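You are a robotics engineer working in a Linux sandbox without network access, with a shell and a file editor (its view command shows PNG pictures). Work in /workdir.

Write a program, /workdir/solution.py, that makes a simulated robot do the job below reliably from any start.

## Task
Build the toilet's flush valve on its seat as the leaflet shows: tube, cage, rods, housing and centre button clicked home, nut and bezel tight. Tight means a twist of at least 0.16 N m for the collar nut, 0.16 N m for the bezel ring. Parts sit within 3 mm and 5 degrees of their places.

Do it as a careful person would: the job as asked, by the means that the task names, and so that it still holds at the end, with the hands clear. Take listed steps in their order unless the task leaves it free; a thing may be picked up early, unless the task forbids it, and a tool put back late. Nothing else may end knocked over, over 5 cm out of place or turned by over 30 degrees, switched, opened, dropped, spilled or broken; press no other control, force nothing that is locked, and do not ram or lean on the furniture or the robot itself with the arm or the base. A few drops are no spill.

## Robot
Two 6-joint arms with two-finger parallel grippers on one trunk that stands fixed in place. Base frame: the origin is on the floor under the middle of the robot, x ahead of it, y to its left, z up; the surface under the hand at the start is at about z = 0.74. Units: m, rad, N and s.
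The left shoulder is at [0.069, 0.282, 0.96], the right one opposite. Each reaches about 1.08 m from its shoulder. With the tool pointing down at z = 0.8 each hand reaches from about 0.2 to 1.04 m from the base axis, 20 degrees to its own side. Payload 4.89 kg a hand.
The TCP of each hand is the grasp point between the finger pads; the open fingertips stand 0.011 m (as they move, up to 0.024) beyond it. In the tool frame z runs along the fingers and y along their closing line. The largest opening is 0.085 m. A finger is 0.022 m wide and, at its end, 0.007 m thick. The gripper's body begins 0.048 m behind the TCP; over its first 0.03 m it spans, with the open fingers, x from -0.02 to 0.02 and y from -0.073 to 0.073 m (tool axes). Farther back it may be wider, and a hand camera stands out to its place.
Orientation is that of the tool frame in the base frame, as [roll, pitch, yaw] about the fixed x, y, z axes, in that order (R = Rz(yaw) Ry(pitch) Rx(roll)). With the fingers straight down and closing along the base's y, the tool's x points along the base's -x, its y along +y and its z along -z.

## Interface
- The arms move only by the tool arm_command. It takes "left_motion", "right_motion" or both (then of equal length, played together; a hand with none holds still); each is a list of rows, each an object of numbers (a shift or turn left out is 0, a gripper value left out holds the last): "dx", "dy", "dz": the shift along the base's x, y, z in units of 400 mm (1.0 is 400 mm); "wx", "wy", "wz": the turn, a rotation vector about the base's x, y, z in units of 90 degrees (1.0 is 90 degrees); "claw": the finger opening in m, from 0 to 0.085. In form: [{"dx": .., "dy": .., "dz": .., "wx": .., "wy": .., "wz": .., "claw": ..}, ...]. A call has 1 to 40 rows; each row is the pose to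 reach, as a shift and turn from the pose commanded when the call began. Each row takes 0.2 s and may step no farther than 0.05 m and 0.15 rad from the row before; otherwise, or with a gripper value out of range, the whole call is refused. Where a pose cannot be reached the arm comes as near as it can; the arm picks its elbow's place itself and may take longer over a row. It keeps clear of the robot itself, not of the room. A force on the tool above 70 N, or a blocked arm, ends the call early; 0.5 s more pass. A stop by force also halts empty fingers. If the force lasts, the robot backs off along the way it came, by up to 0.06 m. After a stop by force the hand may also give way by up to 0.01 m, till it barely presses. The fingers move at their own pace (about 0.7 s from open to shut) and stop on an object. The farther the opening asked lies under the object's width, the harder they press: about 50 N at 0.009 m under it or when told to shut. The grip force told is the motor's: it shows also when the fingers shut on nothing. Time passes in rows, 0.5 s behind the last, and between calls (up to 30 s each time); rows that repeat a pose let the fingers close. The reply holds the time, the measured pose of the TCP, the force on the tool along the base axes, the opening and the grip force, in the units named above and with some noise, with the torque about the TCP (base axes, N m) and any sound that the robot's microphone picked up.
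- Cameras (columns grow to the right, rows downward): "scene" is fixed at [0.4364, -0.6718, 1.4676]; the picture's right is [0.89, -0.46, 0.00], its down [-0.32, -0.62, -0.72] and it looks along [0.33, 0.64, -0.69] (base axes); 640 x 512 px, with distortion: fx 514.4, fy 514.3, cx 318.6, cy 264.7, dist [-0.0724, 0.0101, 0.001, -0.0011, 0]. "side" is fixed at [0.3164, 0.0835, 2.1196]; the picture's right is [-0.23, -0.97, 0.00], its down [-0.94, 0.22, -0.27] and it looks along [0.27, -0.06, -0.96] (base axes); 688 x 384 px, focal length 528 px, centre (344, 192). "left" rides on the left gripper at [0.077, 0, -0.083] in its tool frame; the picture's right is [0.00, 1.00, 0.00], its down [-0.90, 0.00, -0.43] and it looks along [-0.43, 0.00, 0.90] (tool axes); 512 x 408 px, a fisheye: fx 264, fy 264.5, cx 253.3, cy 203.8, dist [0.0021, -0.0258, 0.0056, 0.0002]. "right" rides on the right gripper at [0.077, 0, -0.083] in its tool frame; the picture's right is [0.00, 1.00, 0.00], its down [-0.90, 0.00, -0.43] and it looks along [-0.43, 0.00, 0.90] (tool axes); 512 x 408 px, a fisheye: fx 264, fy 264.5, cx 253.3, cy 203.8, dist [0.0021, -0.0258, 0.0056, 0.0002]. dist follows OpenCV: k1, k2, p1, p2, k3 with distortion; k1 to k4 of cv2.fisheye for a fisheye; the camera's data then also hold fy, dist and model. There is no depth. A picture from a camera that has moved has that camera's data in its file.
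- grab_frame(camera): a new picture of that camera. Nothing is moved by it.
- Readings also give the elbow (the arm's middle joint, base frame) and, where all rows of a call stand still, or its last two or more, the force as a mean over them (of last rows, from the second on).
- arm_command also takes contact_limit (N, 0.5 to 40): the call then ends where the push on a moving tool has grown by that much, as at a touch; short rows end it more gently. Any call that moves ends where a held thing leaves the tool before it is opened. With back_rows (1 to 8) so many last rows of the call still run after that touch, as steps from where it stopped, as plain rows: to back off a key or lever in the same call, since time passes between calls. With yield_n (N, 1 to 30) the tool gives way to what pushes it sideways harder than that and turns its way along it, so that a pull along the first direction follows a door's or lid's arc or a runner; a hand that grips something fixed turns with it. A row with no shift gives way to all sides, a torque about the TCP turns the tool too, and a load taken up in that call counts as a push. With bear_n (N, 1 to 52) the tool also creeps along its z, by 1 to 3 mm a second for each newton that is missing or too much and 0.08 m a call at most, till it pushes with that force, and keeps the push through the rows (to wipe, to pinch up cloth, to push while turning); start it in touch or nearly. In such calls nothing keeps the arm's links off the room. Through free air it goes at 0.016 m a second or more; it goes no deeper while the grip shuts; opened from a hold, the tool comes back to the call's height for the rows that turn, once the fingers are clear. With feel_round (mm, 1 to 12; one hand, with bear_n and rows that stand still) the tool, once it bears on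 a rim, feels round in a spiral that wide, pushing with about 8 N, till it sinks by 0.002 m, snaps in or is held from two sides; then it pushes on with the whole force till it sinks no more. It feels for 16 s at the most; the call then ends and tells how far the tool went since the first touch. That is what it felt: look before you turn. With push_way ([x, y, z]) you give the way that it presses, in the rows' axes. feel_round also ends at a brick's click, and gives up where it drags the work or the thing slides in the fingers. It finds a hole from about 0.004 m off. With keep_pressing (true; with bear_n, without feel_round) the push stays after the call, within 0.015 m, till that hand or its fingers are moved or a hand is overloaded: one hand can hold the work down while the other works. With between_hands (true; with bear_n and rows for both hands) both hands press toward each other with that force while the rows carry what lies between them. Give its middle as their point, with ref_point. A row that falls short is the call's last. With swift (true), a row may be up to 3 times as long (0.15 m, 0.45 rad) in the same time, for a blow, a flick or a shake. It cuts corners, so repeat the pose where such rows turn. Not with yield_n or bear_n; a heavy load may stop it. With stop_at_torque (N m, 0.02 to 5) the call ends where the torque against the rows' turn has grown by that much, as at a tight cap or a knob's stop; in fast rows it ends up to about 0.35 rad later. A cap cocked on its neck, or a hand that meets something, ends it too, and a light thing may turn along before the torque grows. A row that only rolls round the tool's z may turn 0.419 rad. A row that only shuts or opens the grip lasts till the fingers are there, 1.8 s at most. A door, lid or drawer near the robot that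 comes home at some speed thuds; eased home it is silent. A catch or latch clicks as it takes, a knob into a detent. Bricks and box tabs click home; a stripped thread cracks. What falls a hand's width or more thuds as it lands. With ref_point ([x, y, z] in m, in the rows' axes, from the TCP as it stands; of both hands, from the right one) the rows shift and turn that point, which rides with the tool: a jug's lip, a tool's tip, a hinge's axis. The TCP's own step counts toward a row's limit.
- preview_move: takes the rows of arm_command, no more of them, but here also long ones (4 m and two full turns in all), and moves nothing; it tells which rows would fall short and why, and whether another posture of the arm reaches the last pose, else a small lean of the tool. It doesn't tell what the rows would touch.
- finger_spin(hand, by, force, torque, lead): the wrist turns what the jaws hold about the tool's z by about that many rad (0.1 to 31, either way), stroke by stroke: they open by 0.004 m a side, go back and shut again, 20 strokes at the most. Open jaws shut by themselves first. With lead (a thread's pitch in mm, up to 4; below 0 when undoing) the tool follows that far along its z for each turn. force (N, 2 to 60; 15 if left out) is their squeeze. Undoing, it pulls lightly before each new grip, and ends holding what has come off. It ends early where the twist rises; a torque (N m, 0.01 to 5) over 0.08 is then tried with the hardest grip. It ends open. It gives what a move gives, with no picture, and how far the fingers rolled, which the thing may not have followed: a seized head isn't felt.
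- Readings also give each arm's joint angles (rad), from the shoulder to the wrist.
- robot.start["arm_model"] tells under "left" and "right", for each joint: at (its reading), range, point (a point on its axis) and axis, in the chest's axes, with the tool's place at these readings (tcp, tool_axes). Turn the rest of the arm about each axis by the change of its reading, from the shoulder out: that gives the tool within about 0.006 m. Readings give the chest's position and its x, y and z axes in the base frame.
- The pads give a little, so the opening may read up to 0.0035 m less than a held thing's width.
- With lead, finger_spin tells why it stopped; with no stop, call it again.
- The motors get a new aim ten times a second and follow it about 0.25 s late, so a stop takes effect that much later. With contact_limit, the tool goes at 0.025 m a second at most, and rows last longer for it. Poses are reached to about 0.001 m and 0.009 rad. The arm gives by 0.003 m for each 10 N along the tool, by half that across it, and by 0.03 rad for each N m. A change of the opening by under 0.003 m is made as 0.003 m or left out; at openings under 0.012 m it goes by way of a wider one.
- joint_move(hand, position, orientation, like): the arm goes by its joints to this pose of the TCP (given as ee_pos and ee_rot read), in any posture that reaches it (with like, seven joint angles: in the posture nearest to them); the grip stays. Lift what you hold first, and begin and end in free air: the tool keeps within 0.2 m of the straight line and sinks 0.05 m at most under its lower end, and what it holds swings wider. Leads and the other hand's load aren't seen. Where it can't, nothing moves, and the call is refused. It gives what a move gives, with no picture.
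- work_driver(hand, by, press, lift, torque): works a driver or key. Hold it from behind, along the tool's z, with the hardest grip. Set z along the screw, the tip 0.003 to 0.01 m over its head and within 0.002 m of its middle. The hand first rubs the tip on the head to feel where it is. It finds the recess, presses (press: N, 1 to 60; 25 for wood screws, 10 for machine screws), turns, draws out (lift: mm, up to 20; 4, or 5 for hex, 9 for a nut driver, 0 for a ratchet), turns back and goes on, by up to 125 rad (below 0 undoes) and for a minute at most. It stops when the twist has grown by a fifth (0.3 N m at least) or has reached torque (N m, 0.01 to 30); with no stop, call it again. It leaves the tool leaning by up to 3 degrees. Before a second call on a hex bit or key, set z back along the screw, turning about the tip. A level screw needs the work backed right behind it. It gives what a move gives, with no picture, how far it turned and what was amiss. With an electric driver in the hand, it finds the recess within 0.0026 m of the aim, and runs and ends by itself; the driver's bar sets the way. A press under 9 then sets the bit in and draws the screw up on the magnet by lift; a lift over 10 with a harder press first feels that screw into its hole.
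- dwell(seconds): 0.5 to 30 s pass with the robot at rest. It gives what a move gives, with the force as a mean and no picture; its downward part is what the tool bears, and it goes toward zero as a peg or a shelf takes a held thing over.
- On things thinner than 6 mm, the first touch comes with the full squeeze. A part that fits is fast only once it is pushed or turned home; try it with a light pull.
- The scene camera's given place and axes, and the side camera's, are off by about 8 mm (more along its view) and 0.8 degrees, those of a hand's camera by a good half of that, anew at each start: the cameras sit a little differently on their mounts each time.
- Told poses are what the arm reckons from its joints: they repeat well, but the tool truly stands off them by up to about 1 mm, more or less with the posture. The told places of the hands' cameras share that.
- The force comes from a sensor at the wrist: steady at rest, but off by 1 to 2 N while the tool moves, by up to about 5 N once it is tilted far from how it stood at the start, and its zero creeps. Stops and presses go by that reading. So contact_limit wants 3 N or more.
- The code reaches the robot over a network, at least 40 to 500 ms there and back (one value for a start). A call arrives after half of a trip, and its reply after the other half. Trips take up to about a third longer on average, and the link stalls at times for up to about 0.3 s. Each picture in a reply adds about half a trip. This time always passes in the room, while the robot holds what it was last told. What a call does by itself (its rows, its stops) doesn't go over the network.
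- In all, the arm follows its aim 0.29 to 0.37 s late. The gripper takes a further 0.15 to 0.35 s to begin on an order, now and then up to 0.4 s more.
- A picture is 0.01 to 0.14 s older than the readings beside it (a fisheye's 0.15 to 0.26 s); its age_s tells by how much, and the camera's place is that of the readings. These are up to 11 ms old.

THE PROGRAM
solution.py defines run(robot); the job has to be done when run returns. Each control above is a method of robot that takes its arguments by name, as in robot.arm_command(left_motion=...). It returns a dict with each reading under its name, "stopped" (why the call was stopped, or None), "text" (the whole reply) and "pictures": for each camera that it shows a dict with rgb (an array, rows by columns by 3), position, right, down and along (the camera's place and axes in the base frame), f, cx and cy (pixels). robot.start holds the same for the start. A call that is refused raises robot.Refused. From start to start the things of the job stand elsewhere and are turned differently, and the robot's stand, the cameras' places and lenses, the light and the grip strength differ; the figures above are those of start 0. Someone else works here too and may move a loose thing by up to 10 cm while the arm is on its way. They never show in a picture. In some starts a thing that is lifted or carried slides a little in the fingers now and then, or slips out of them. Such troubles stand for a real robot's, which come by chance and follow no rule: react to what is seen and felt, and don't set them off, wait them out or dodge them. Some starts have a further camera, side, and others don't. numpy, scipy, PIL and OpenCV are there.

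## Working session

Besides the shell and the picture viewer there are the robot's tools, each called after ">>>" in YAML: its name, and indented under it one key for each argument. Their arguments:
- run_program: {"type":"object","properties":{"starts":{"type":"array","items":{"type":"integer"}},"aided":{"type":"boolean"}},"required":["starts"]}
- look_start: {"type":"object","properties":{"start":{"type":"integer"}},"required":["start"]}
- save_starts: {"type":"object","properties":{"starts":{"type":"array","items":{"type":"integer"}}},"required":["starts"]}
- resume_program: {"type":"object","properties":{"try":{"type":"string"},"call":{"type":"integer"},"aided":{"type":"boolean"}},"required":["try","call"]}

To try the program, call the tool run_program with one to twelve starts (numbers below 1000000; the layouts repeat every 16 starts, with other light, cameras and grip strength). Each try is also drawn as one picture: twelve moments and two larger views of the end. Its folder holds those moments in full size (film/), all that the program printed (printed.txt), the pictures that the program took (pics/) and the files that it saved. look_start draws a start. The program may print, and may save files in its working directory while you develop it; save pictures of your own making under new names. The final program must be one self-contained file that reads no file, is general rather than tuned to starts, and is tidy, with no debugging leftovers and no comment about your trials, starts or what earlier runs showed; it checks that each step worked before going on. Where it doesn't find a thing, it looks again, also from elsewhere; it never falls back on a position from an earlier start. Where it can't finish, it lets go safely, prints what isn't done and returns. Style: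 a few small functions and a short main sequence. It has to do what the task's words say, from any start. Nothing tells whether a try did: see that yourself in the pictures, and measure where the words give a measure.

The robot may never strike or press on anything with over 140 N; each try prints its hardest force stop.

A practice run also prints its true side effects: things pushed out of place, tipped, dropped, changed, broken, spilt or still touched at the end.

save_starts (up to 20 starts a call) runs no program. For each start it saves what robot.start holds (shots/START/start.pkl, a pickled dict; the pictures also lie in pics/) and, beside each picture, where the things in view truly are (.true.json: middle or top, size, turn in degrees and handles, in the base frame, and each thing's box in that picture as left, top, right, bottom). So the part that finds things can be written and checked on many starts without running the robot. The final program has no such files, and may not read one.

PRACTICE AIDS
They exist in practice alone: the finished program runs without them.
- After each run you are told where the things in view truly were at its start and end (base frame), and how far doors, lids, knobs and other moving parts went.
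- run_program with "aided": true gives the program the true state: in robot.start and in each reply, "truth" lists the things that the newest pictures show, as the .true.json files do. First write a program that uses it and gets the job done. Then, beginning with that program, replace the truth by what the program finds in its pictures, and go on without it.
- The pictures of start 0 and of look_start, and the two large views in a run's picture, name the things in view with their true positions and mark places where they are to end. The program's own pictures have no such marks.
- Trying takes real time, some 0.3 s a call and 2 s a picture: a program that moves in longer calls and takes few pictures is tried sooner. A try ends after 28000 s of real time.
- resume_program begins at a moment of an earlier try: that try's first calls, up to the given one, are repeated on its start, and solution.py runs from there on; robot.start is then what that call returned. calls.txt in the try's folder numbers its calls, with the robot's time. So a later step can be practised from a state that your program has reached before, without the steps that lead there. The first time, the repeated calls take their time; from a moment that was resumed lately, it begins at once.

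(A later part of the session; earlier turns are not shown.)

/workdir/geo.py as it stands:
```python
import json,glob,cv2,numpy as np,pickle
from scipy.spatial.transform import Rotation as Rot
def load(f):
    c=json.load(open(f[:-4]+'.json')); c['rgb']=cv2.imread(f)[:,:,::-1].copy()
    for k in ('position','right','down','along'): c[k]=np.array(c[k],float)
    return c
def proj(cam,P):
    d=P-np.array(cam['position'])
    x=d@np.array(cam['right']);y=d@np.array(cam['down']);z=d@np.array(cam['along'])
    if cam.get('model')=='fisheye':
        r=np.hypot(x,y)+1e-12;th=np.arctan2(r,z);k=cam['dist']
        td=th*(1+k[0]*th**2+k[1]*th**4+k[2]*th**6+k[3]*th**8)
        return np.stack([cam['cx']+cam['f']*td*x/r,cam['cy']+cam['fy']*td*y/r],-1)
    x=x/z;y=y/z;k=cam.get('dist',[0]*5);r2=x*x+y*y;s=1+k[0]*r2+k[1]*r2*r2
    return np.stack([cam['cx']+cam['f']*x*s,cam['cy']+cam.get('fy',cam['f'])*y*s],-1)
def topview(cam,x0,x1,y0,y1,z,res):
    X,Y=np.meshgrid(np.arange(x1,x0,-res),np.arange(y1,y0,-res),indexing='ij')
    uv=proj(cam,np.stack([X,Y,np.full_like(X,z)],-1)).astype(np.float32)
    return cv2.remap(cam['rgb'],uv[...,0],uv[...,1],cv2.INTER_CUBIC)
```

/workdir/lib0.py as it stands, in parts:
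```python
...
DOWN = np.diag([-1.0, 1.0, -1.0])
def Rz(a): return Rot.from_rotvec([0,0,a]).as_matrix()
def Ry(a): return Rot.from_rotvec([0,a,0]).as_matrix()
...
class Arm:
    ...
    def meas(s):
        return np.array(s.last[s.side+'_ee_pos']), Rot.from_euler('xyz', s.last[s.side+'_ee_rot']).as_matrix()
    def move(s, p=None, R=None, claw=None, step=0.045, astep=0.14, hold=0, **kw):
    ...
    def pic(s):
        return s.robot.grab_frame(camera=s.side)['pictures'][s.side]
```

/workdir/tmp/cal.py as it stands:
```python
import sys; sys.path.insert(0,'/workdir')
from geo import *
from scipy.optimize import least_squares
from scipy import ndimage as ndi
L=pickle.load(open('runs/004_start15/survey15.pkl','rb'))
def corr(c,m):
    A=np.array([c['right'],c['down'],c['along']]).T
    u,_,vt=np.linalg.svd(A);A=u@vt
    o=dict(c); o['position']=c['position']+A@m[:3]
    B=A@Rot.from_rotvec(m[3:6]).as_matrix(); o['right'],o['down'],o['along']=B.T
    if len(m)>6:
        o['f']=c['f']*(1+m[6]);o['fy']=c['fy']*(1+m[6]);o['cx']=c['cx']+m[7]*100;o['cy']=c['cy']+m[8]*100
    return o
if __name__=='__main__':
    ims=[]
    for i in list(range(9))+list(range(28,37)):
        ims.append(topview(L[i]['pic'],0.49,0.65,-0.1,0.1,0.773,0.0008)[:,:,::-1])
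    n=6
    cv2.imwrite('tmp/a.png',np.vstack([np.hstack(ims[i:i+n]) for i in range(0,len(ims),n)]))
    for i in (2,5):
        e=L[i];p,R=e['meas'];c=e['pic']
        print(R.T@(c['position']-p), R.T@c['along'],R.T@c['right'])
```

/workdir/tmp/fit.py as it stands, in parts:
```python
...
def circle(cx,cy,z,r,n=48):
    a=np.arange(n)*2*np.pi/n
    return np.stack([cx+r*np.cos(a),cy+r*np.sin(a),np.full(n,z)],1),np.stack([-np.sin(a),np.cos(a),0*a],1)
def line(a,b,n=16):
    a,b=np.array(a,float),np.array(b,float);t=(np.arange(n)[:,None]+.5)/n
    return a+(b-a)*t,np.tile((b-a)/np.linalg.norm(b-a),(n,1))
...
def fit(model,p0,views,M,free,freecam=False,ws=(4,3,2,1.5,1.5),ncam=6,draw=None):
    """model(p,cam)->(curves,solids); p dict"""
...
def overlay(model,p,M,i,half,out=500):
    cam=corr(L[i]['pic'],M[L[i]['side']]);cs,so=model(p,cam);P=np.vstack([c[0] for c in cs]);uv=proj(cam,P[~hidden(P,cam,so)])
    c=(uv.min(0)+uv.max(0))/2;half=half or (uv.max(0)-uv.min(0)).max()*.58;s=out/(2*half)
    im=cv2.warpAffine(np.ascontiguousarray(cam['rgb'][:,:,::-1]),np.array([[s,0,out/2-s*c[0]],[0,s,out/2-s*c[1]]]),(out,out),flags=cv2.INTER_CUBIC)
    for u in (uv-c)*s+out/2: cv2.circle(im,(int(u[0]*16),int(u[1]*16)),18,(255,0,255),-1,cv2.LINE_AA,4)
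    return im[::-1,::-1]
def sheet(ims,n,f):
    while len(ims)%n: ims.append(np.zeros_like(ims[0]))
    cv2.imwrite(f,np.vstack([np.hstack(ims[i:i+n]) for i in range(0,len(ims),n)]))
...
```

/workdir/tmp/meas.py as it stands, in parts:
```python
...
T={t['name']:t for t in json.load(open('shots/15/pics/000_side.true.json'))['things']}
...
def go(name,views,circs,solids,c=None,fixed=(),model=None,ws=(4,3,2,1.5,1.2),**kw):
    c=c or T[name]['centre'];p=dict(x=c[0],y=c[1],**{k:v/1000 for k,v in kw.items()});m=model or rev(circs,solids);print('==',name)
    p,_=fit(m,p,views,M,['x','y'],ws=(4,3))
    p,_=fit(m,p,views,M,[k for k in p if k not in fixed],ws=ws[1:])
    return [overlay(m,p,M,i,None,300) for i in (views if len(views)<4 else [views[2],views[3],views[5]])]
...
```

View /workdir/tmp/a.png

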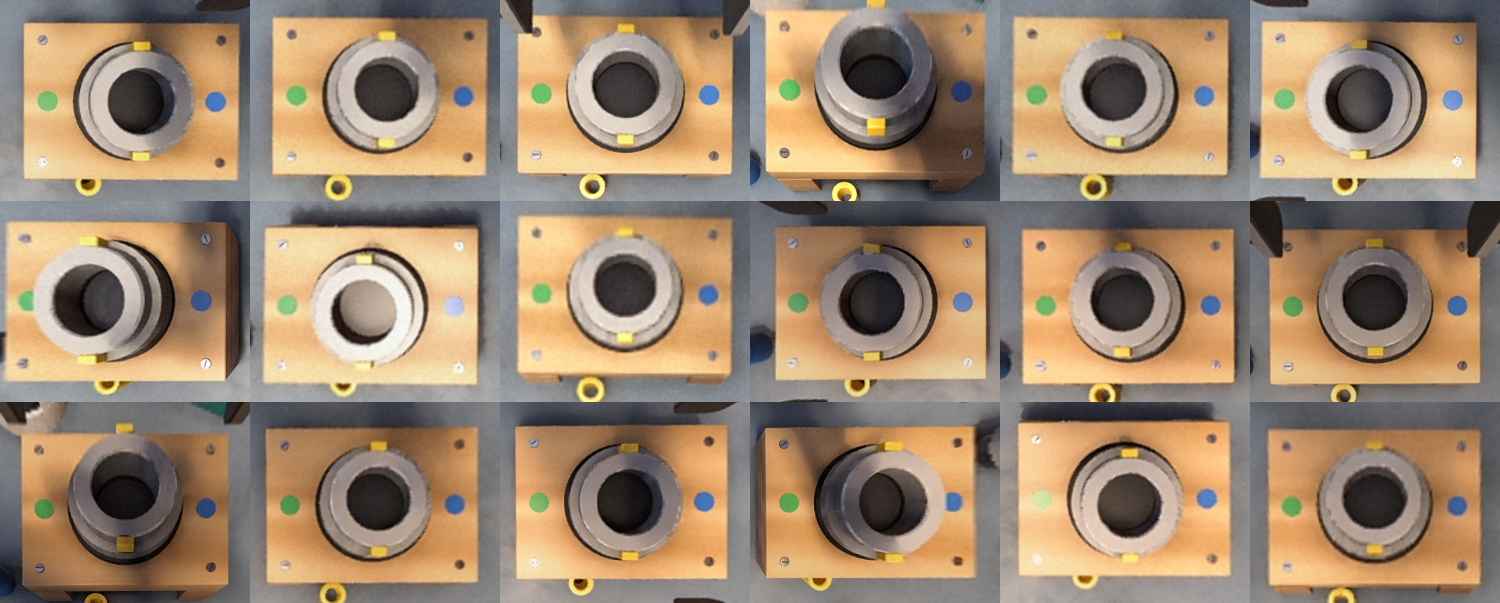

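```bash
cd /workdir; python3 tmp/meas.py | awk '/^==/{print;n=0;next}{n++; if(n>3)print}'
```

```text
== seat
med res per view [0.27, 0.28, 0.22, 0.21, 0.23, 0.27, 0.2, 0.32, 0.28]
per curve [(168, 0.16), (152, 0.27), (379, 0.28), (139, 0.38), (390, 0.34), (418, 0.18), (193, 0.24)]
{'x': 569.6, 'y': -0.33, 'z0': 33.86, 'r0': 45.98, 'z1': 37.15, 'r1': 43.23, 'z2': 42.76, 'r2': 36.57, 'z3': 48.87, 'ri': 24.04, 'zb': 36.91}
== seal disc
med res per view [0.2, 0.4, 0.28]
per curve [(40, 0.3), (127, 0.27), (43, 0.3), (135, 0.25), (129, 0.32), (61, 0.25)]
{'x': 444.0, 'y': 179.18, 'z0': 5.95, 'z1': 9.94, 'r0': 31.95, 'r1': 18.15, 'ri': 14.31, 'z2': 23.7}
== slider weight
med res per view [0.16, 0.28, 0.26]
per curve [(133, 0.15), (125, 0.28), (45, 0.36)]
{'x': 527.15, 'y': 131.43, 'h': 22.18, 'ro': 14.53, 'ri': 6.3, 'rb': 7.29}
== stop collar
med res per view [0.19, 0.5, 0.28]
per curve [(144, 0.2), (133, 0.5), (50, 0.45), (15, 0.33)]
{'x': 497.82, 'y': 27.99, 'h': 15.54, 'ro': 11.16, 'ri': 6.36, 'rb': 6.83}
== small float
med res per view [0.31, 0.28, 0.48]
per curve [(117, 0.4), (133, 0.36), (45, 0.31), (47, 0.17)]
{'x': 543.27, 'y': 235.98, 'h': 31.43, 'ro': 14.64, 'ri': 6.39, 'rb': 6.54}
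== ring float
med res per view [0.1, 0.51, 0.32]
per curve [(124, 0.2), (133, 0.26), (41, 0.22), (64, 0.16)]
{'x': 528.89, 'y': 338.37, 'h': 29.64, 'ro': 28.16, 'ri': 14.65, 'rb': 14.85}
== collar nut
med res per view [0.42, 0.41, 0.17]
per curve [(128, 0.32), (139, 0.26), (43, 0.41)]
{'x': 414.74, 'y': -181.19, 'h': 12.41, 'ro': 20.27, 'ri': 14.11, 'rb': 15.41}
== bezel ring
med res per view [0.41, 0.35, 0.24]
per curve [(121, 0.38), (138, 0.31), (34, 0.61), (23, 0.24)]
{'x': 505.02, 'y': -204.95, 'h': 13.7, 'ro': 28.34, 'ri': 19.85, 'rb': 19.6}
== button housing
med res per view [0.13, 0.5, 0.3]
per curve [(134, 0.19), (114, 0.27), (77, 0.37), (37, 0.37), (18, 0.22)]
{'x': 622.19, 'y': -163.29, 'h': 32.61, 'ro': 25.66, 'ri': 22.37, 'zf': 16.9, 'z1': 12.61, 'r0': 17.48}
== ring button
med res per view [0.19, 0.31, 0.34]
per curve [(124, 0.29), (123, 0.26), (97, 0.27), (18, 0.62), (42, 0.14)]
{'x': 481.54, 'y': -299.33, 'h': 28.31, 'r1': 19.43, 'ri': 10.37, 'rb': 10.42, 'z1': 16.12, 'r0': 21.94}
```

View /workdir/tmp/a.png

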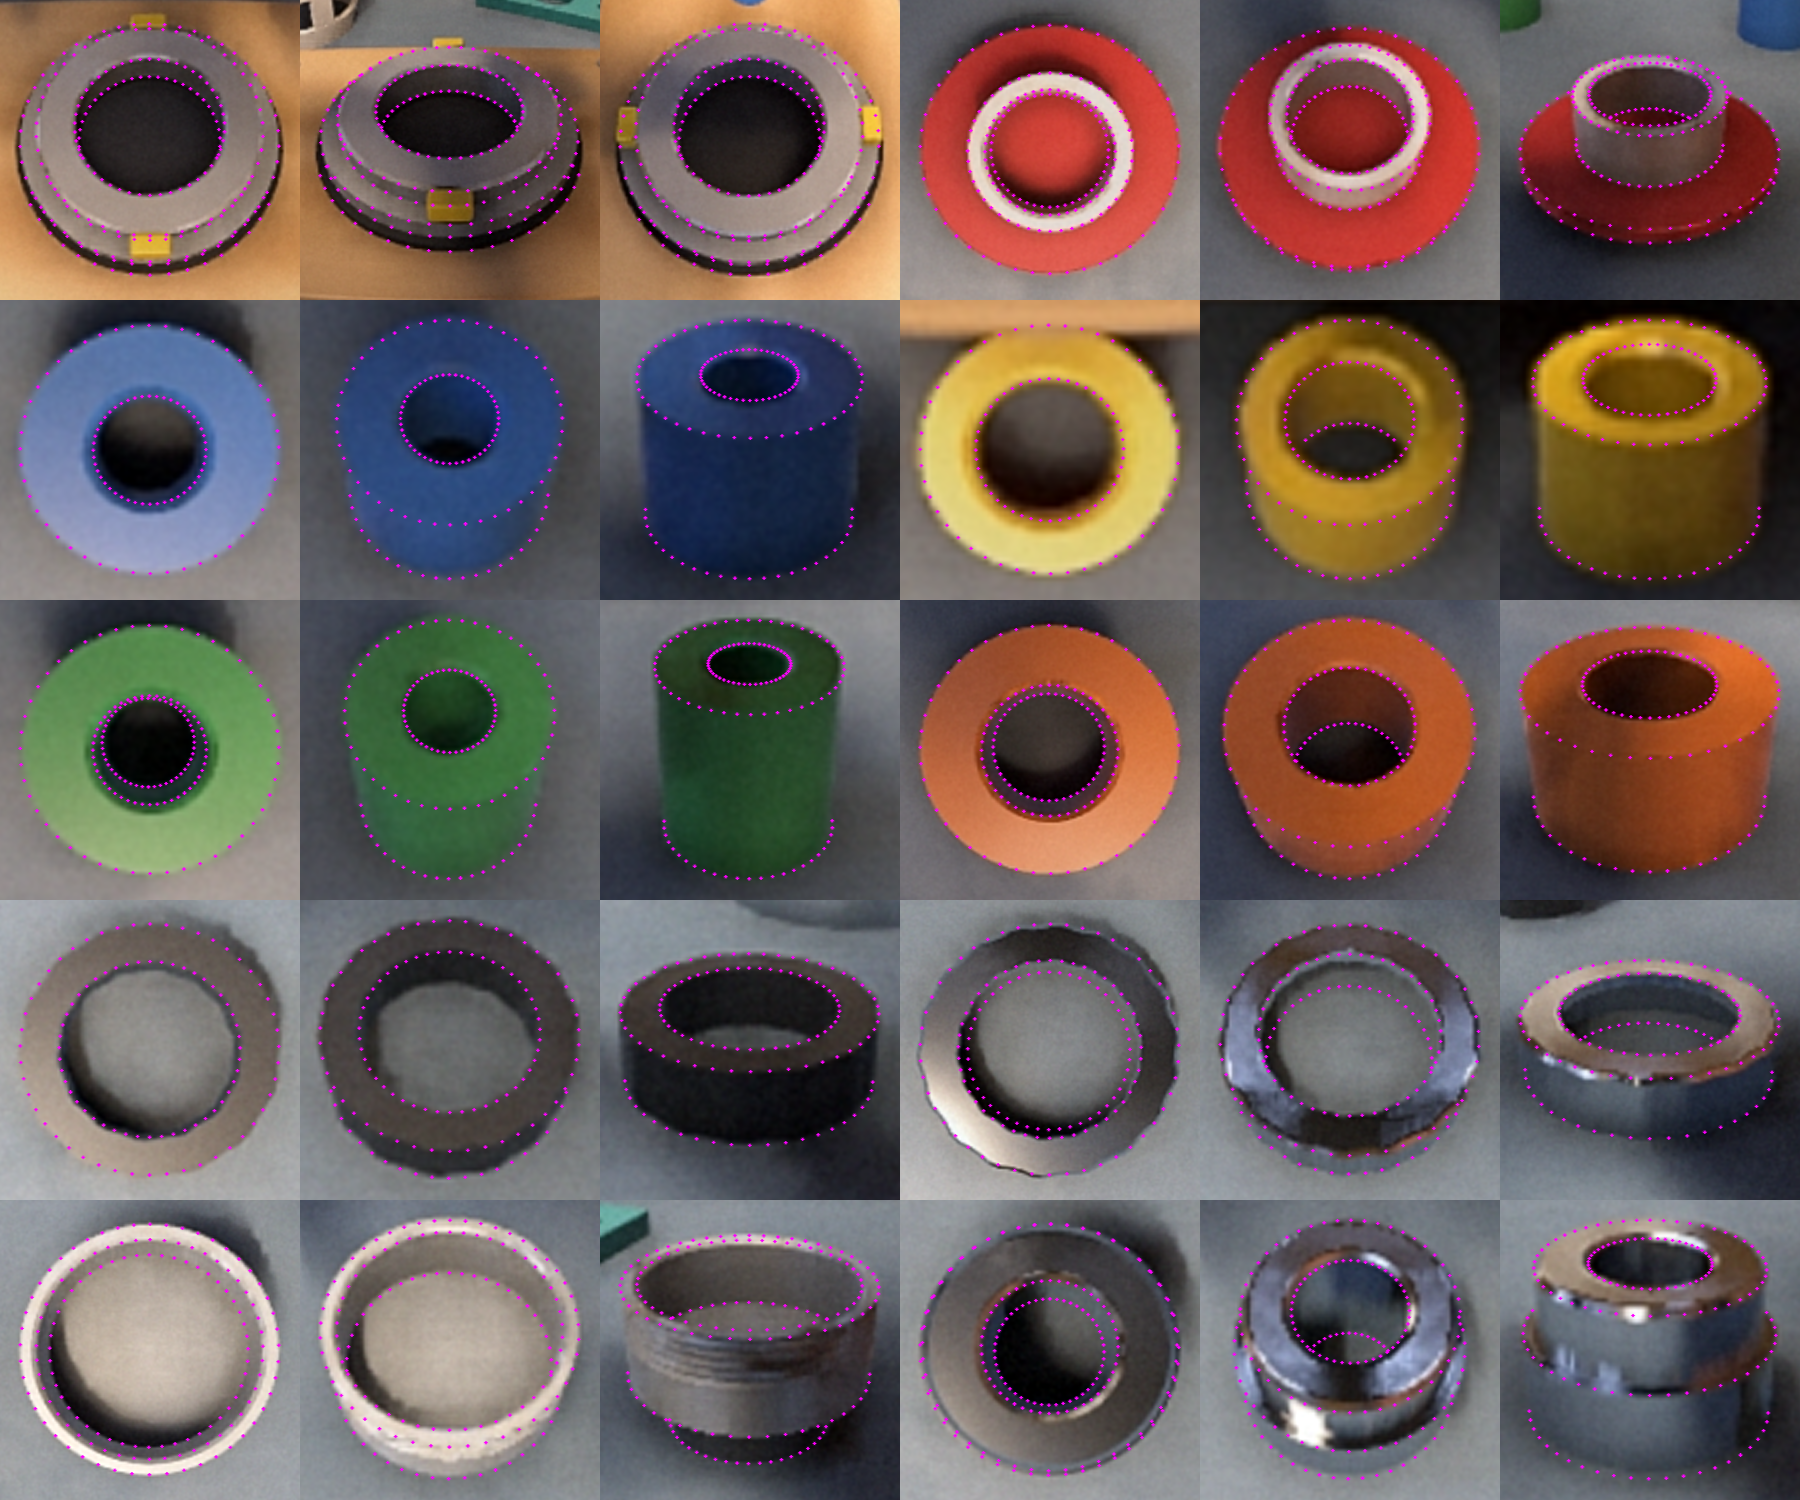

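```bash
cd /workdir; cat > tmp/meas2.py <<'EOF'
from meas import *
def sil(cam,x,y,r,z0,z1,n=10):
    d=cam['position'][:2]-[x,y];D=np.linalg.norm(d);a=np.arctan2(d[1],d[0]);b=np.arccos(min(r/D,1))
    return [line([x+r*np.cos(a+s*b),y+r*np.sin(a+s*b),z0],[x+r*np.cos(a+s*b),y+r*np.sin(a+s*b),z1],n) for s in(1,-1)]
def cage(p,cam):
    x,y=p['x'],p['y'];Z=lambda k:.74+p[k]
    cs=[circle(x,y,Z('h'),p['rn']),circle(x,y,Z('h'),p['ri']),circle(x,y,Z('zs'),p['rn']),circle(x,y,Z('zs'),p['rb']),circle(x,y,.74,p['r0'])]+sil(cam,x,y,p['rb'],.77,Z('zs'))
    so=[(x,y,.74,Z('zs'),0,p['rb']),(x,y,Z('zs'),Z('h'),p['ri'],p['rn'])]
    for s in(1,-1):
        ex,ey=x+s*p['d']*np.cos(p['a']),y+s*p['d']*np.sin(p['a'])
        cs+=[circle(ex,ey,Z('ze'),p['re'],24),circle(ex,ey,Z('ze'),p['rei'],24),circle(ex,ey,Z('zeb'),p['re'],24),circle(ex,ey,Z('zef'),p['rei'],24)];so+=[(ex,ey,Z('zeb'),Z('ze'),p['rei'],p['re']),(ex,ey,Z('zeb'),Z('zef'),0,p['re'])]
    return cs,so
def bridge(p,cam):
    u=np.array([np.cos(p['a']),np.sin(p['a']),0]);v=np.array([-u[1],u[0],0]);c=np.array([p['x'],p['y'],.74+p['h']])
    cs=[circle(*(c+s*p['d']*u),p['rd'],24) for s in (1,-1)]+[circle(*c,p['ri'])]
    k=[c+a*p['l']*u+b*p['w']*v for a,b in ((1,1),(1,-1),(-1,-1),(-1,1))]
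    return cs+[line(k[i],k[(i+1)%4]) for i in range(4)],[]
def rod(p,cam):
    x,y=p['x'],p['y'];Z=lambda k:.74+p[k]
    return [circle(x,y,Z('h'),p['r1'],16),circle(x,y,Z('z1'),p['r0'],16)]+sil(cam,x,y,p['r0'],.765,Z('z1'))+sil(cam,x,y,p['r1'],Z('z1')+.002,Z('h')-.002,5),[(x,y,.74,Z('z1'),0,p['r0']),(x,y,Z('z1'),Z('h'),0,p['r1'])]
def tube(p,cam):
    x,y=p['x'],p['y'];Z=lambda k:.74+p[k]
    return [circle(x,y,Z('h'),p['r1']),circle(x,y,Z('h'),p['ri']),circle(x,y,Z('b0'),p['r0']),circle(x,y,Z('b1'),p['r0'])]+sil(cam,x,y,p['r0'],.85,.9),[(x,y,.74,Z('h'),p['ri'],p['r0'])]
ims=go('valve cage',[52,53,54,55,56],0,0,model=cage,h=92,rn=20,ri=14.5,zs=72,rb=39,r0=40,a=-52,d=37,ze=83,re=9.5,rei=6.3,zeb=66,zef=70) if 0 else []
def go2(name,views,model,c=None,ws=(3,2,1.5,1.2),**kw):
    c=c or T[name]['centre'];p=dict(x=c[0],y=c[1],**{k:v/1000 for k,v in kw.items()});print('==',name)
    p,_=fit(model,p,views,M,['x','y'],ws=(4,3));p,_=fit(model,p,views,M,list(p),ws=ws)
    return [overlay(model,p,M,i,None,300) for i in views]
ims+=go2('valve cage',[52,53,54,55,56],cage,h=92,rn=20,ri=14.5,zs=72,rb=39,r0=40,a=-52,d=37,ze=83,re=9.5,rei=6.3,zeb=66,zef=70)
ims+=go2('top bridge',[9,10,11],bridge,h=10,a=-1990,d=37,rd=4.5,ri=14.5,l=50,w=21)
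ims+=go2('rod',[57,58,59],rod,c=[.6715,.2295],h=89,z1=75,r0=6,r1=4)
ims+=go2('overflow tube',[60,61,62],tube,h=174,r1=13,ri=11,r0=13.5,b0=165,b1=169)
sheet(ims,5,'tmp/a.png')
EOF
python3 tmp/meas2.py | awk '/^==/{print;n=0;next}{n++; if(n>3)print}'
```

```text
== valve cage
med res per view [0.19, 0.34, 0.27, 0.44, 0.4]
per curve [(185, 0.51), (238, 0.21), (71, 0.54), (126, 0.34), (78, 0.21), (40, 0.21), (33, 0.39), (72, 0.37), (69, 0.36), (4, 0.26), (97, 0.38), (106, 0.42), (20, 0.35), (2, 0.8)]
{'x': 723.95, 'y': 100.74, 'h': 92.03, 'rn': 20.62, 'ri': 14.64, 'zs': 71.06, 'rb': 40.87, 'r0': 40.98, 'a': -55.15, 'd': 36.94, 'ze': 83.66, 're': 9.49, 'rei': 6.26, 'zeb': 67.94, 'zef': 68.27}
== top bridge
med res per view [0.19, 0.13, 0.32]
per curve [(72, 0.15), (72, 0.22), (144, 0.21), (47, 0.29), (48, 0.13), (48, 0.25), (40, 0.12)]
{'x': 740.6, 'y': -72.58, 'h': 10.56, 'a': -1990.63, 'd': 37.16, 'rd': 4.8, 'ri': 14.78, 'l': 50.01, 'w': 20.92}
== rod
med res per view [0.36, 0.2, 0.25]
per curve [(44, 0.25), (37, 0.41), (29, 0.21), (28, 0.22), (15, 0.24), (14, 0.35)]
{'x': 671.65, 'y': 229.78, 'h': 88.26, 'z1': 74.92, 'r0': 5.89, 'r1': 3.95}
== overflow tube
med res per view [0.2, 0.18, 0.29]
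per curve [(111, 0.33), (140, 0.2), (49, 0.14), (50, 0.12), (20, 0.41), (20, 0.17)]
{'x': 701.02, 'y': 314.66, 'h': 173.7, 'r1': 13.86, 'ri': 11.38, 'r0': 13.97, 'b0': 164.03, 'b1': 168.89}
```

View /workdir/tmp/a.png

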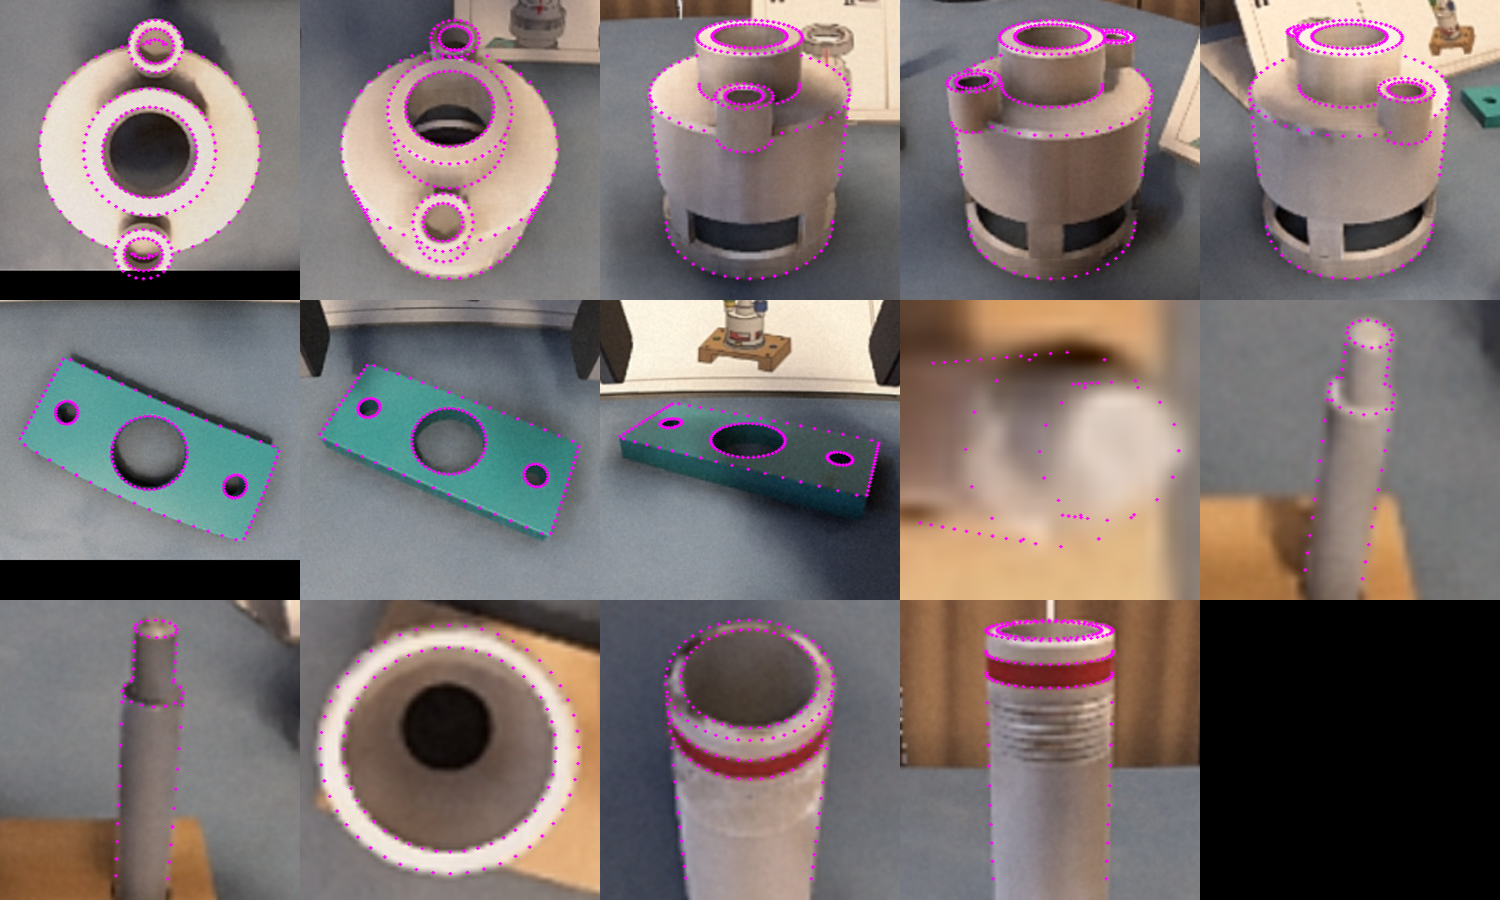

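```bash
cd /workdir
cat lib0.py > solution.py; cat >> solution.py <<'EOF'
import os
def run(robot):
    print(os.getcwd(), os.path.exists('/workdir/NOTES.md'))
    r, l = Arm(robot, 'right'), Arm(robot, 'left')
    l.move([0.45,0.5,1.08])
    P = np.array([0.6,-0.4,0.9])
    def show(tag):
        p,R = r.meas(); print(tag, r.last['clock'], np.round((p-r.p)*1e3,2), np.round(Rot.from_matrix(R@r.R.T).as_rotvec()*1e3,1), r.last['right_force'], r.last['right_finger_gap'], r.last['right_grip_force'])
    r.move(P, DOWN); show('arr')
    for i in range(3):
        r.last = robot.dwell(seconds=0.5); show('dwell')
    print(r.last['text'][-600:])
    for d in ([.0003,0,0],[.0003,0,0],[-.0003,0,0],[-.0003,0,0],[0,.0003,0],[0,-.0003,0],[0,0,-.02],[0,0,.02],[0.02,0,0],[-.02,0,0],[0,.02,0],[0,-.02,0]):
        r.move(r.p+d); show(str(d))
    g = robot.grab_frame(camera='right'); print({k:v for k,v in g.items() if k not in('pictures','truth')})
    pv = robot.preview_move(right_motion=[dict(dx=0.5),dict(dx=1.5)]); print({k:v for k,v in pv.items() if k not in('pictures','truth')})
    pv = robot.preview_move(right_motion=[dict(dx=0.1,wz=1.0),dict(dx=0.1,wz=1.9),dict(dx=0.1,wz=2.5)]); print(pv['text'])
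    pv = robot.preview_move(right_motion=[dict(dx=0.1,wz=1.0)]); print({k:v for k,v in pv.items() if k not in('pictures','truth')})
    for gap in (0.085,0.06,0.04,0.02,0.0):
        r.move([0.6,-0.4,0.78], claw=gap, hold=4); show('gap %.3f'%gap); r.pic()
        r.move([0.6,-0.4,0.742], step=0.001, contact_limit=4); print(r.last['right_ee_pos'], r.last['right_force'], r.last['right_finger_gap'], r.last['stopped'])
        if gap == 0.04: print(r.last['text'][:300], '...', r.last['text'][-300:])
    r.move([0.55,-0.1,1.0], DOWN, claw=0.04)
    show('end')
    # look at the right gripper from the side with the left camera
    R = Rz(-np.pi/2) @ Ry(-1.1) @ DOWN
    l.move(np.array([0.52,0.14,1.07]) - R@np.array([0.077,0,-0.083]), R)
    log=[]
    for yaw,gap in ((0,0.04),(np.pi/2,0.04),(np.pi/2,0.085),(np.pi/2,0.012),(-np.pi/2,0.055)):
        r.move(None, Rz(yaw)@DOWN, claw=gap, hold=3); log.append((l.pic(), r.meas(), r.last['right_finger_gap']))
    pickle.dump(log, open('grip.pkl','wb'))
EOF
```

```text
(no output)
```

>>> run_program:
  starts: [15]
  aided: true

```text
start 15: the program ran to its end; ended at 75 s after 48 calls; force stops 0; side effects: none; picture: runs/005_start15/film.png
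truly, at the start (base frame, m): seal disc middle [0.444, 0.18, 0.752], turned -158.0 degrees; ring float middle [0.529, 0.339, 0.755], turned -20.0 degrees; stop collar middle [0.498, 0.028, 0.748], turned -39.0 degrees; small float middle [0.544, 0.237, 0.756], turned -165.0 degrees; slider weight middle [0.528, 0.132, 0.751], turned 84.0 degrees; top bridge middle [0.741, -0.073, 0.745], turned -114.0 degrees; ring button middle [0.482, -0.3, 0.754], turned 167.0 degrees; overflow tube middle [0.702, 0.315, 0.83], turned -109.0 degrees; valve cage middle [0.724, 0.101, 0.786], turned 177.0 degrees; guide rod middle [0.686, 0.27, 0.787], turned -109.0 degrees; guide rod middle [0.672, 0.23, 0.787], turned -109.0 degrees; collar nut middle [0.415, -0.181, 0.746], turned 146.0 degrees; button housing middle [0.623, -0.164, 0.756], turned -112.0 degrees; centre button middle [0.438, -0.009, 0.75], turned 51.0 degrees; bezel ring middle [0.505, -0.205, 0.747], turned 13.0 degrees; leaflet middle [0.909, -0.111, 0.873], turned -90.0 degrees
truly, at the end (base frame, m): seal disc middle [0.444, 0.18, 0.752], turned -158.0 degrees; ring float middle [0.529, 0.339, 0.755], turned -20.0 degrees; stop collar middle [0.498, 0.028, 0.748], turned -39.0 degrees; small float middle [0.544, 0.237, 0.756], turned -165.0 degrees; slider weight middle [0.528, 0.132, 0.751], turned 84.0 degrees; top bridge middle [0.741, -0.073, 0.745], turned -114.0 degrees; ring button middle [0.482, -0.3, 0.754], turned 167.0 degrees; overflow tube middle [0.702, 0.315, 0.83], turned -109.0 degrees; valve cage middle [0.724, 0.101, 0.786], turned 177.0 degrees; guide rod middle [0.686, 0.27, 0.787], turned -109.0 degrees; guide rod middle [0.672, 0.23, 0.787], turned -109.0 degrees; collar nut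 middle [0.415, -0.181, 0.746], turned 146.0 degrees; button housing middle [0.623, -0.164, 0.756], turned -112.0 degrees; centre button middle [0.438, -0.009, 0.75], turned 51.0 degrees; bezel ring middle [0.505, -0.205, 0.747], turned 13.0 degrees; leaflet middle [0.909, -0.111, 0.873], turned -90.0 degrees
ool got
gap 0.060 28.8 [-0.1  0.2 -0.7] [0. 0. 0.] [0.7, -0.2, -0.4] 0.0601 0.0
STOPPED stopped in row 25 (right hand): the force on the tool changed by as much as was asked; the commanded pose now lies on the row's line, as far along as the tool got
[0.6003, -0.4003, 0.7588] [0.4, -0.2, -0.4] 0.0601 stopped in row 25 (right hand): the force on the tool changed by as much as was asked; the commanded pose now lies on the row's line, as far along as the tool got
gap 0.040 36.1 [-0.4  0.3  0. ] [0. 0. 0.] [0.6, -0.7, -0.7] 0.0399 0.1
STOPPED stopped in row 21 (right hand): the force on the tool changed by as much as was asked; the commanded pose now lies on the row's line, as far along as the tool got
[0.6, -0.3994, 0.7626] [0.4, -0.2, 0.6] 0.0399 stopped in row 21 (right hand): the force on the tool changed by as much as was asked; the commanded pose now lies on the row's line, as far along as the tool got
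clock: 40.9
left_ee_pos: [0.4501, 0.5, 1.08]
left_ee_rot: [-3.14, 0.0, 3.141]
left_force: [0.4, 0.4, 0.2]
left_wrist_torque: [-0.09, 0.05, 0.02]
left_finger_gap: 0.0853
left_grip_force: 0.0
left_joint angles: [-0.546, -0.272, 0.0, 1.963, 1.691, 1.569, -0.546]
left_elbow: [-0.0339, 0.3549, 1.369]
rig ... t the tool's z of: [3.142, -2.793]
chest position: [-0.0001, 0.0, 0.9601]
chest axes: [[1.0, 0.0, 0.0], [0.0, 1.0, 0.0], [0.0, 0.0, 1.0]]
stopped in row 21 (right hand): the force on the tool changed by as much as was asked; the commanded pose now lies on the row's line, as far along as the tool got
gap 0.020 42.6 [-0.3 -0.1 -0.2] [0. 0. 0.] [0.3, -0.5, -0.3] 0.0199 0.0
STOPPED stopped in row 19 (right hand): the force on the tool changed by as much as was asked; the commanded pose now lies on the row's line, as far along as the tool got
[0.6, -0.4002, 0.7642] [0.1, -0.8, 0.2] 0.0199 stopped in row 19 (right hand): the force on the tool changed by as much as was asked; the commanded pose now lies on the row's line, as far along as the tool got
gap 0.000 48.6 [-0.1  0.1  0.1] [0. 0. 0.] [0.5, -0.3, 0.1] 0.0 43.9
STOPPED stopped in row 19 (right hand): the force on the tool changed by as much as was asked; the commanded pose now lies on the row's line, as far along as the tool got
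[0.6002, -0.3998, 0.7641] [-0.1, -0.6, 0.5] 0.0 stopped in row 19 (right hand): the force on the tool changed by as much as was asked; the commanded pose now lies on the row's line, as far along as the tool got
end 55.7 [-0.5  0.1  0.2] [-1.6 -2.   0.6] [0.6, -0.6, -0.1] 0.0399 0.0
```

```bash
cd /workdir; cat runs/005_start15/printed.txt | cut -c1-1500
```

```text
/workdir/runs/005_start15 True
arr 3.5 [ 0.1 -0.3 -0.4] [ 1.6 -2.   0.6] [0.9, -0.2, -0.1] 0.0853 0.2
dwell 4.5 [ 0.1  0.1 -0.1] [-0.6 -0.   0.6] [0.6, -0.5, -0.2] 0.0853 0.1
dwell 5.5 [ 0.1  0.  -0.1] [-0.6 -0.   0.6] [0.6, -0.4, -0.5] 0.0853 0.1
dwell 6.6 [ 0.1  0.1 -0.1] [-0.6 -0.   0.6] [0.5, -0.4, -0.4] 0.0853 0.2
, 0.02]
left_finger_gap: 0.0853
left_grip_force: 0.2
left_joint angles: [-0.546, -0.272, 0.0, 1.963, 1.693, 1.569, -0.546]
left_elbow: [-0.0339, 0.3549, 1.369]
right_ee_pos: [0.6001, -0.3999, 0.8999]
right_ee_rot: [-3.141, 0.0, -3.141]
right_force: [0.5, -0.4, -0.4]
right_mean force: [0.54, -0.4, -0.31]
right_wrist_torque: [0.08, 0.06, 0.0]
right_finger_gap: 0.0853
right_grip_force: 0.2
right_joint angles: [-0.213, 0.251, 0.0, 1.944, 2.197, 1.571, -0.213]
right_elbow: [0.1651, -0.436, 1.3718]
chest position: [-0.0001, 0.0, 0.9601]
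chest axes: [[1.0, 0.0, 0.0], [0.0, 1.0, 0.0], [0.0, 0.0, 1.0]]
[0.0003, 0, 0] 7.5 [-0.2  0.1 -0.1] [-0.6 -0.   0.6] [0.6, -0.3, -0.1] 0.0853 0.0
[0.0003, 0, 0] 8.4 [-0.5  0.1 -0.1] [-0.6 -0.   0.6] [0.5, -0.4, -0.3] 0.0853 0.0
[-0.0003, 0, 0] 9.3 [-0.2  0.1 -0.1] [-0.6 -0.   0.6] [0.6, -0.5, -0.5] 0.0853 0.1
[-0.0003, 0, 0] 10.3 [ 0.1  0.1 -0.1] [-0.6 -0.   0.6] [0.6, -0.5, -0.3] 0.0853 0.0
[0, 0.0003, 0] 11.2 [ 0.1 -0.2 -0.1] [-0.6 -0.   0.6] [0.6, -0.3, -0.2] 0.0853 0.0
[0, -0.0003, 0] 12.1 [ 0.1  0.1 -0.1] [-0.6 -0.   0.6] [0.5, -0.4, -0.1] 0.0853 0.0
[0, 0, -0.02] 13.0 [0.3 0.1 0.1] [-0.6 -0.   0.6] [0.4, -0.5, -0.2] 0.0853 0.1
[0, 0, 0.02] 13.9 [ 0.   0.1 -0.1] [-0.6 -0.   0.6] [0.4, -0.6, -0.8] 0.0853 0.1
[0.02, 0, 0] 14.8 [ 0.3 -0.5 -0.1] [-0.6 -0.   0.6] [0.9, 0.1, -0.3] 0.0853 0.0
[-0.02, 0, 0] 15.8 [0.3 0.2 0. ] [-0.6 -2.   0.6] [1.3, -0.3, 0.0] 0.0853 0.0
[0, 0.02, 0] 16.7 [ 0.4  0.  -0.3] [-1.6 -0.   0.6] [0.6, -0.9, -0.5] 0.0853 0.0
[0, -0.02, 0] 17.6 [ 0.   0.  -0.2] [1.6 0.  0.6] [0.3, -0.5, -0.3] 0.0853 0.1
{'stopped': None, 'text': 'taken', 'taken': ''}
{'stopped': None, 'text': 'right hand would fall short: row 2 (row 2: joint 3 at its end (1 is at the shoulder); short by 0.232 m and 0.0 rad; no clear posture reaches the last pose from here)', 'right hand would fall short': 'row 2 (row 2: joint 3 at its end (1 is at the shoulder); short by 0.232 m and 0.0 rad; no clear posture reaches the last pose from here)'}
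right hand would fall short: row 2, 3 (row 2: joint 6 at its end (1 is at the shoulder); short by 0.001 m and 0.122 rad; another posture of the arm reaches the last pose)
{'stopped': None, 'text': 'every row is in reach', 'every row is in reach': ''}
gap 0.085 19.9 [-0.4 -0.1  0. ] [-0.6 -0.   0.6] [1.0, -0.5, -0.1] 0.0853 0.1
STOPPED stopped in row 33 (right hand): the force on the tool changed by as much as was asked; the commanded pose now lies on the row's line, as far along as the tool got
[0.6002, -0.4, 0.7511] [0.7, -0.1, 0.7] 0.0853 stopped in row 33 (right hand): the force on the tool changed by as much as was asked; the commanded pose now lies on the row's line, as far along as the tool got
gap 0.060 28.8 [-0.1  0.2 -0.7] [0. 0. 0.] [0.7, -0.2, -0.4] 0.0601 0.0
STOPPED stopped in row 25 (right hand): the force on the tool changed by as much as was asked; the commanded pose now lies on the row's line, as far along as the tool got
[0.6003, -0.4003, 0.7588] [0.4, -0.2, -0.4] 0.0601 stopped in row 25 (right hand): the force on the tool changed by as much as was asked; the commanded pose now lies on the row's line, as far along as the tool got
gap 0.040 36.1 [-0.4  0.3  0. ] [0. 0. 0.] [0.6, -0.7, -0.7] 0.0399 0.1
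STOPPED stopped in row 21 (right hand): the force on the tool changed by as much as was asked; the commanded pose now lies on the row's line, as far along as the tool got
[0.6, -0.3994, 0.7626] [0.4, -0.2, 0.6] 0.0399 stopped in row 21 (right hand): the force on the tool changed by as much as was asked; the commanded pose now lies on the row's line, as far along as the tool got
clock: 40.9
left_ee_pos: [0.4501, 0.5, 1.08]
left_ee_rot: [-3.14, 0.0, 3.141]
left_force: [0.4, 0.4, 0.2]
left_wrist_torque: [-0.09, 0.05, 0.02]
left_finger_gap: 0.0853
left_grip_force: 0.0
left_joint angles: [-0.546, -0.272, 0.0, 1.963, 1.691, 1.569, -0.546]
left_elbow: [-0.0339, 0.3549, 1.369]
rig ... t the tool's z of: [3.142, -2.793]
chest position: [-0.0001, 0.0, 0.9601]
chest axes: [[1.0, 0.0, 0.0], [0.0, 1.0, 0.0], [0.0, 0.0, 1.0]]
stopped in row 21 (right hand): the force on the tool changed by as much as was asked; the commanded pose now lies on the row's line, as far along as the tool got
gap 0.020 42.6 [-0.3 -0.1 -0.2] [0. 0. 0.] [0.3, -0.5, -0.3] 0.0199 0.0
STOPPED stopped in row 19 (right hand): the force on the tool changed by as much as was asked; the commanded pose now lies on the row's line, as far along as the tool got
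[0.6, -0.4002, 0.7642] [0.1, -0.8, 0.2] 0.0199 stopped in row 19 (right hand): the force on the tool changed by as much as was asked; the commanded pose now lies on the row's line, as far along as the tool got
gap 0.000 48.6 [-0.1  0.1  0.1] [0. 0. 0.] [0.5, -0.3, 0.1] 0.0 43.9
STOPPED stopped in row 19 (right hand): the force on the tool changed by as much as was asked; the commanded pose now lies on the row's line, as far along as the tool got
[0.6002, -0.3998, 0.7641] [-0.1, -0.6, 0.5] 0.0 stopped in row 19 (right hand): the force on the tool changed by as much as was asked; the commanded pose now lies on the row's line, as far along as the tool got
end 55.7 [-0.5  0.1  0.2] [-1.6 -2.   0.6] [0.6, -0.6, -0.1] 0.0399 0.0
```

```bash
cd /workdir
cat > tmp/g.py <<'EOF'
import sys; sys.path.insert(0,'/workdir'); sys.path.insert(0,'/workdir/tmp')
from geo import *
from cal import corr
G=pickle.load(open('runs/005_start15/grip.pkl','rb'))
m=np.array([0.13,4.45,-0.55,3.84,-4.06,0.43])/1e3
ims=[]
for k,(pic,(p,R),gap) in enumerate(G):
    if k==2: continue
    cam=corr(pic,m)
    ax=R[:,0] if k==0 else R[:,1]
    U,V=np.meshgrid(np.arange(-.12,.12,.0005),np.arange(-.24,.04,.0005))
    uv=proj(cam,p+U[...,None]*ax+V[...,None]*R[:,2]).astype(np.float32)
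    im=cv2.remap(pic['rgb'][:,:,::-1].copy(),uv[...,0],uv[...,1],cv2.INTER_CUBIC)
    im=(255*(im/255.)**.6).astype(np.uint8)
    for u in range(-120,120,20):
        for v in range(-240,40,20):
            cv2.circle(im,((u+120)*2,(v+240)*2),2 if u and v else 3,(255,0,255) if u and v else (0,255,0),-1)
    ims.append(im)
cv2.imwrite('tmp/a.png',np.hstack(ims[:3]))
EOF
python3 tmp/g.py
```

```text
(no output)
```

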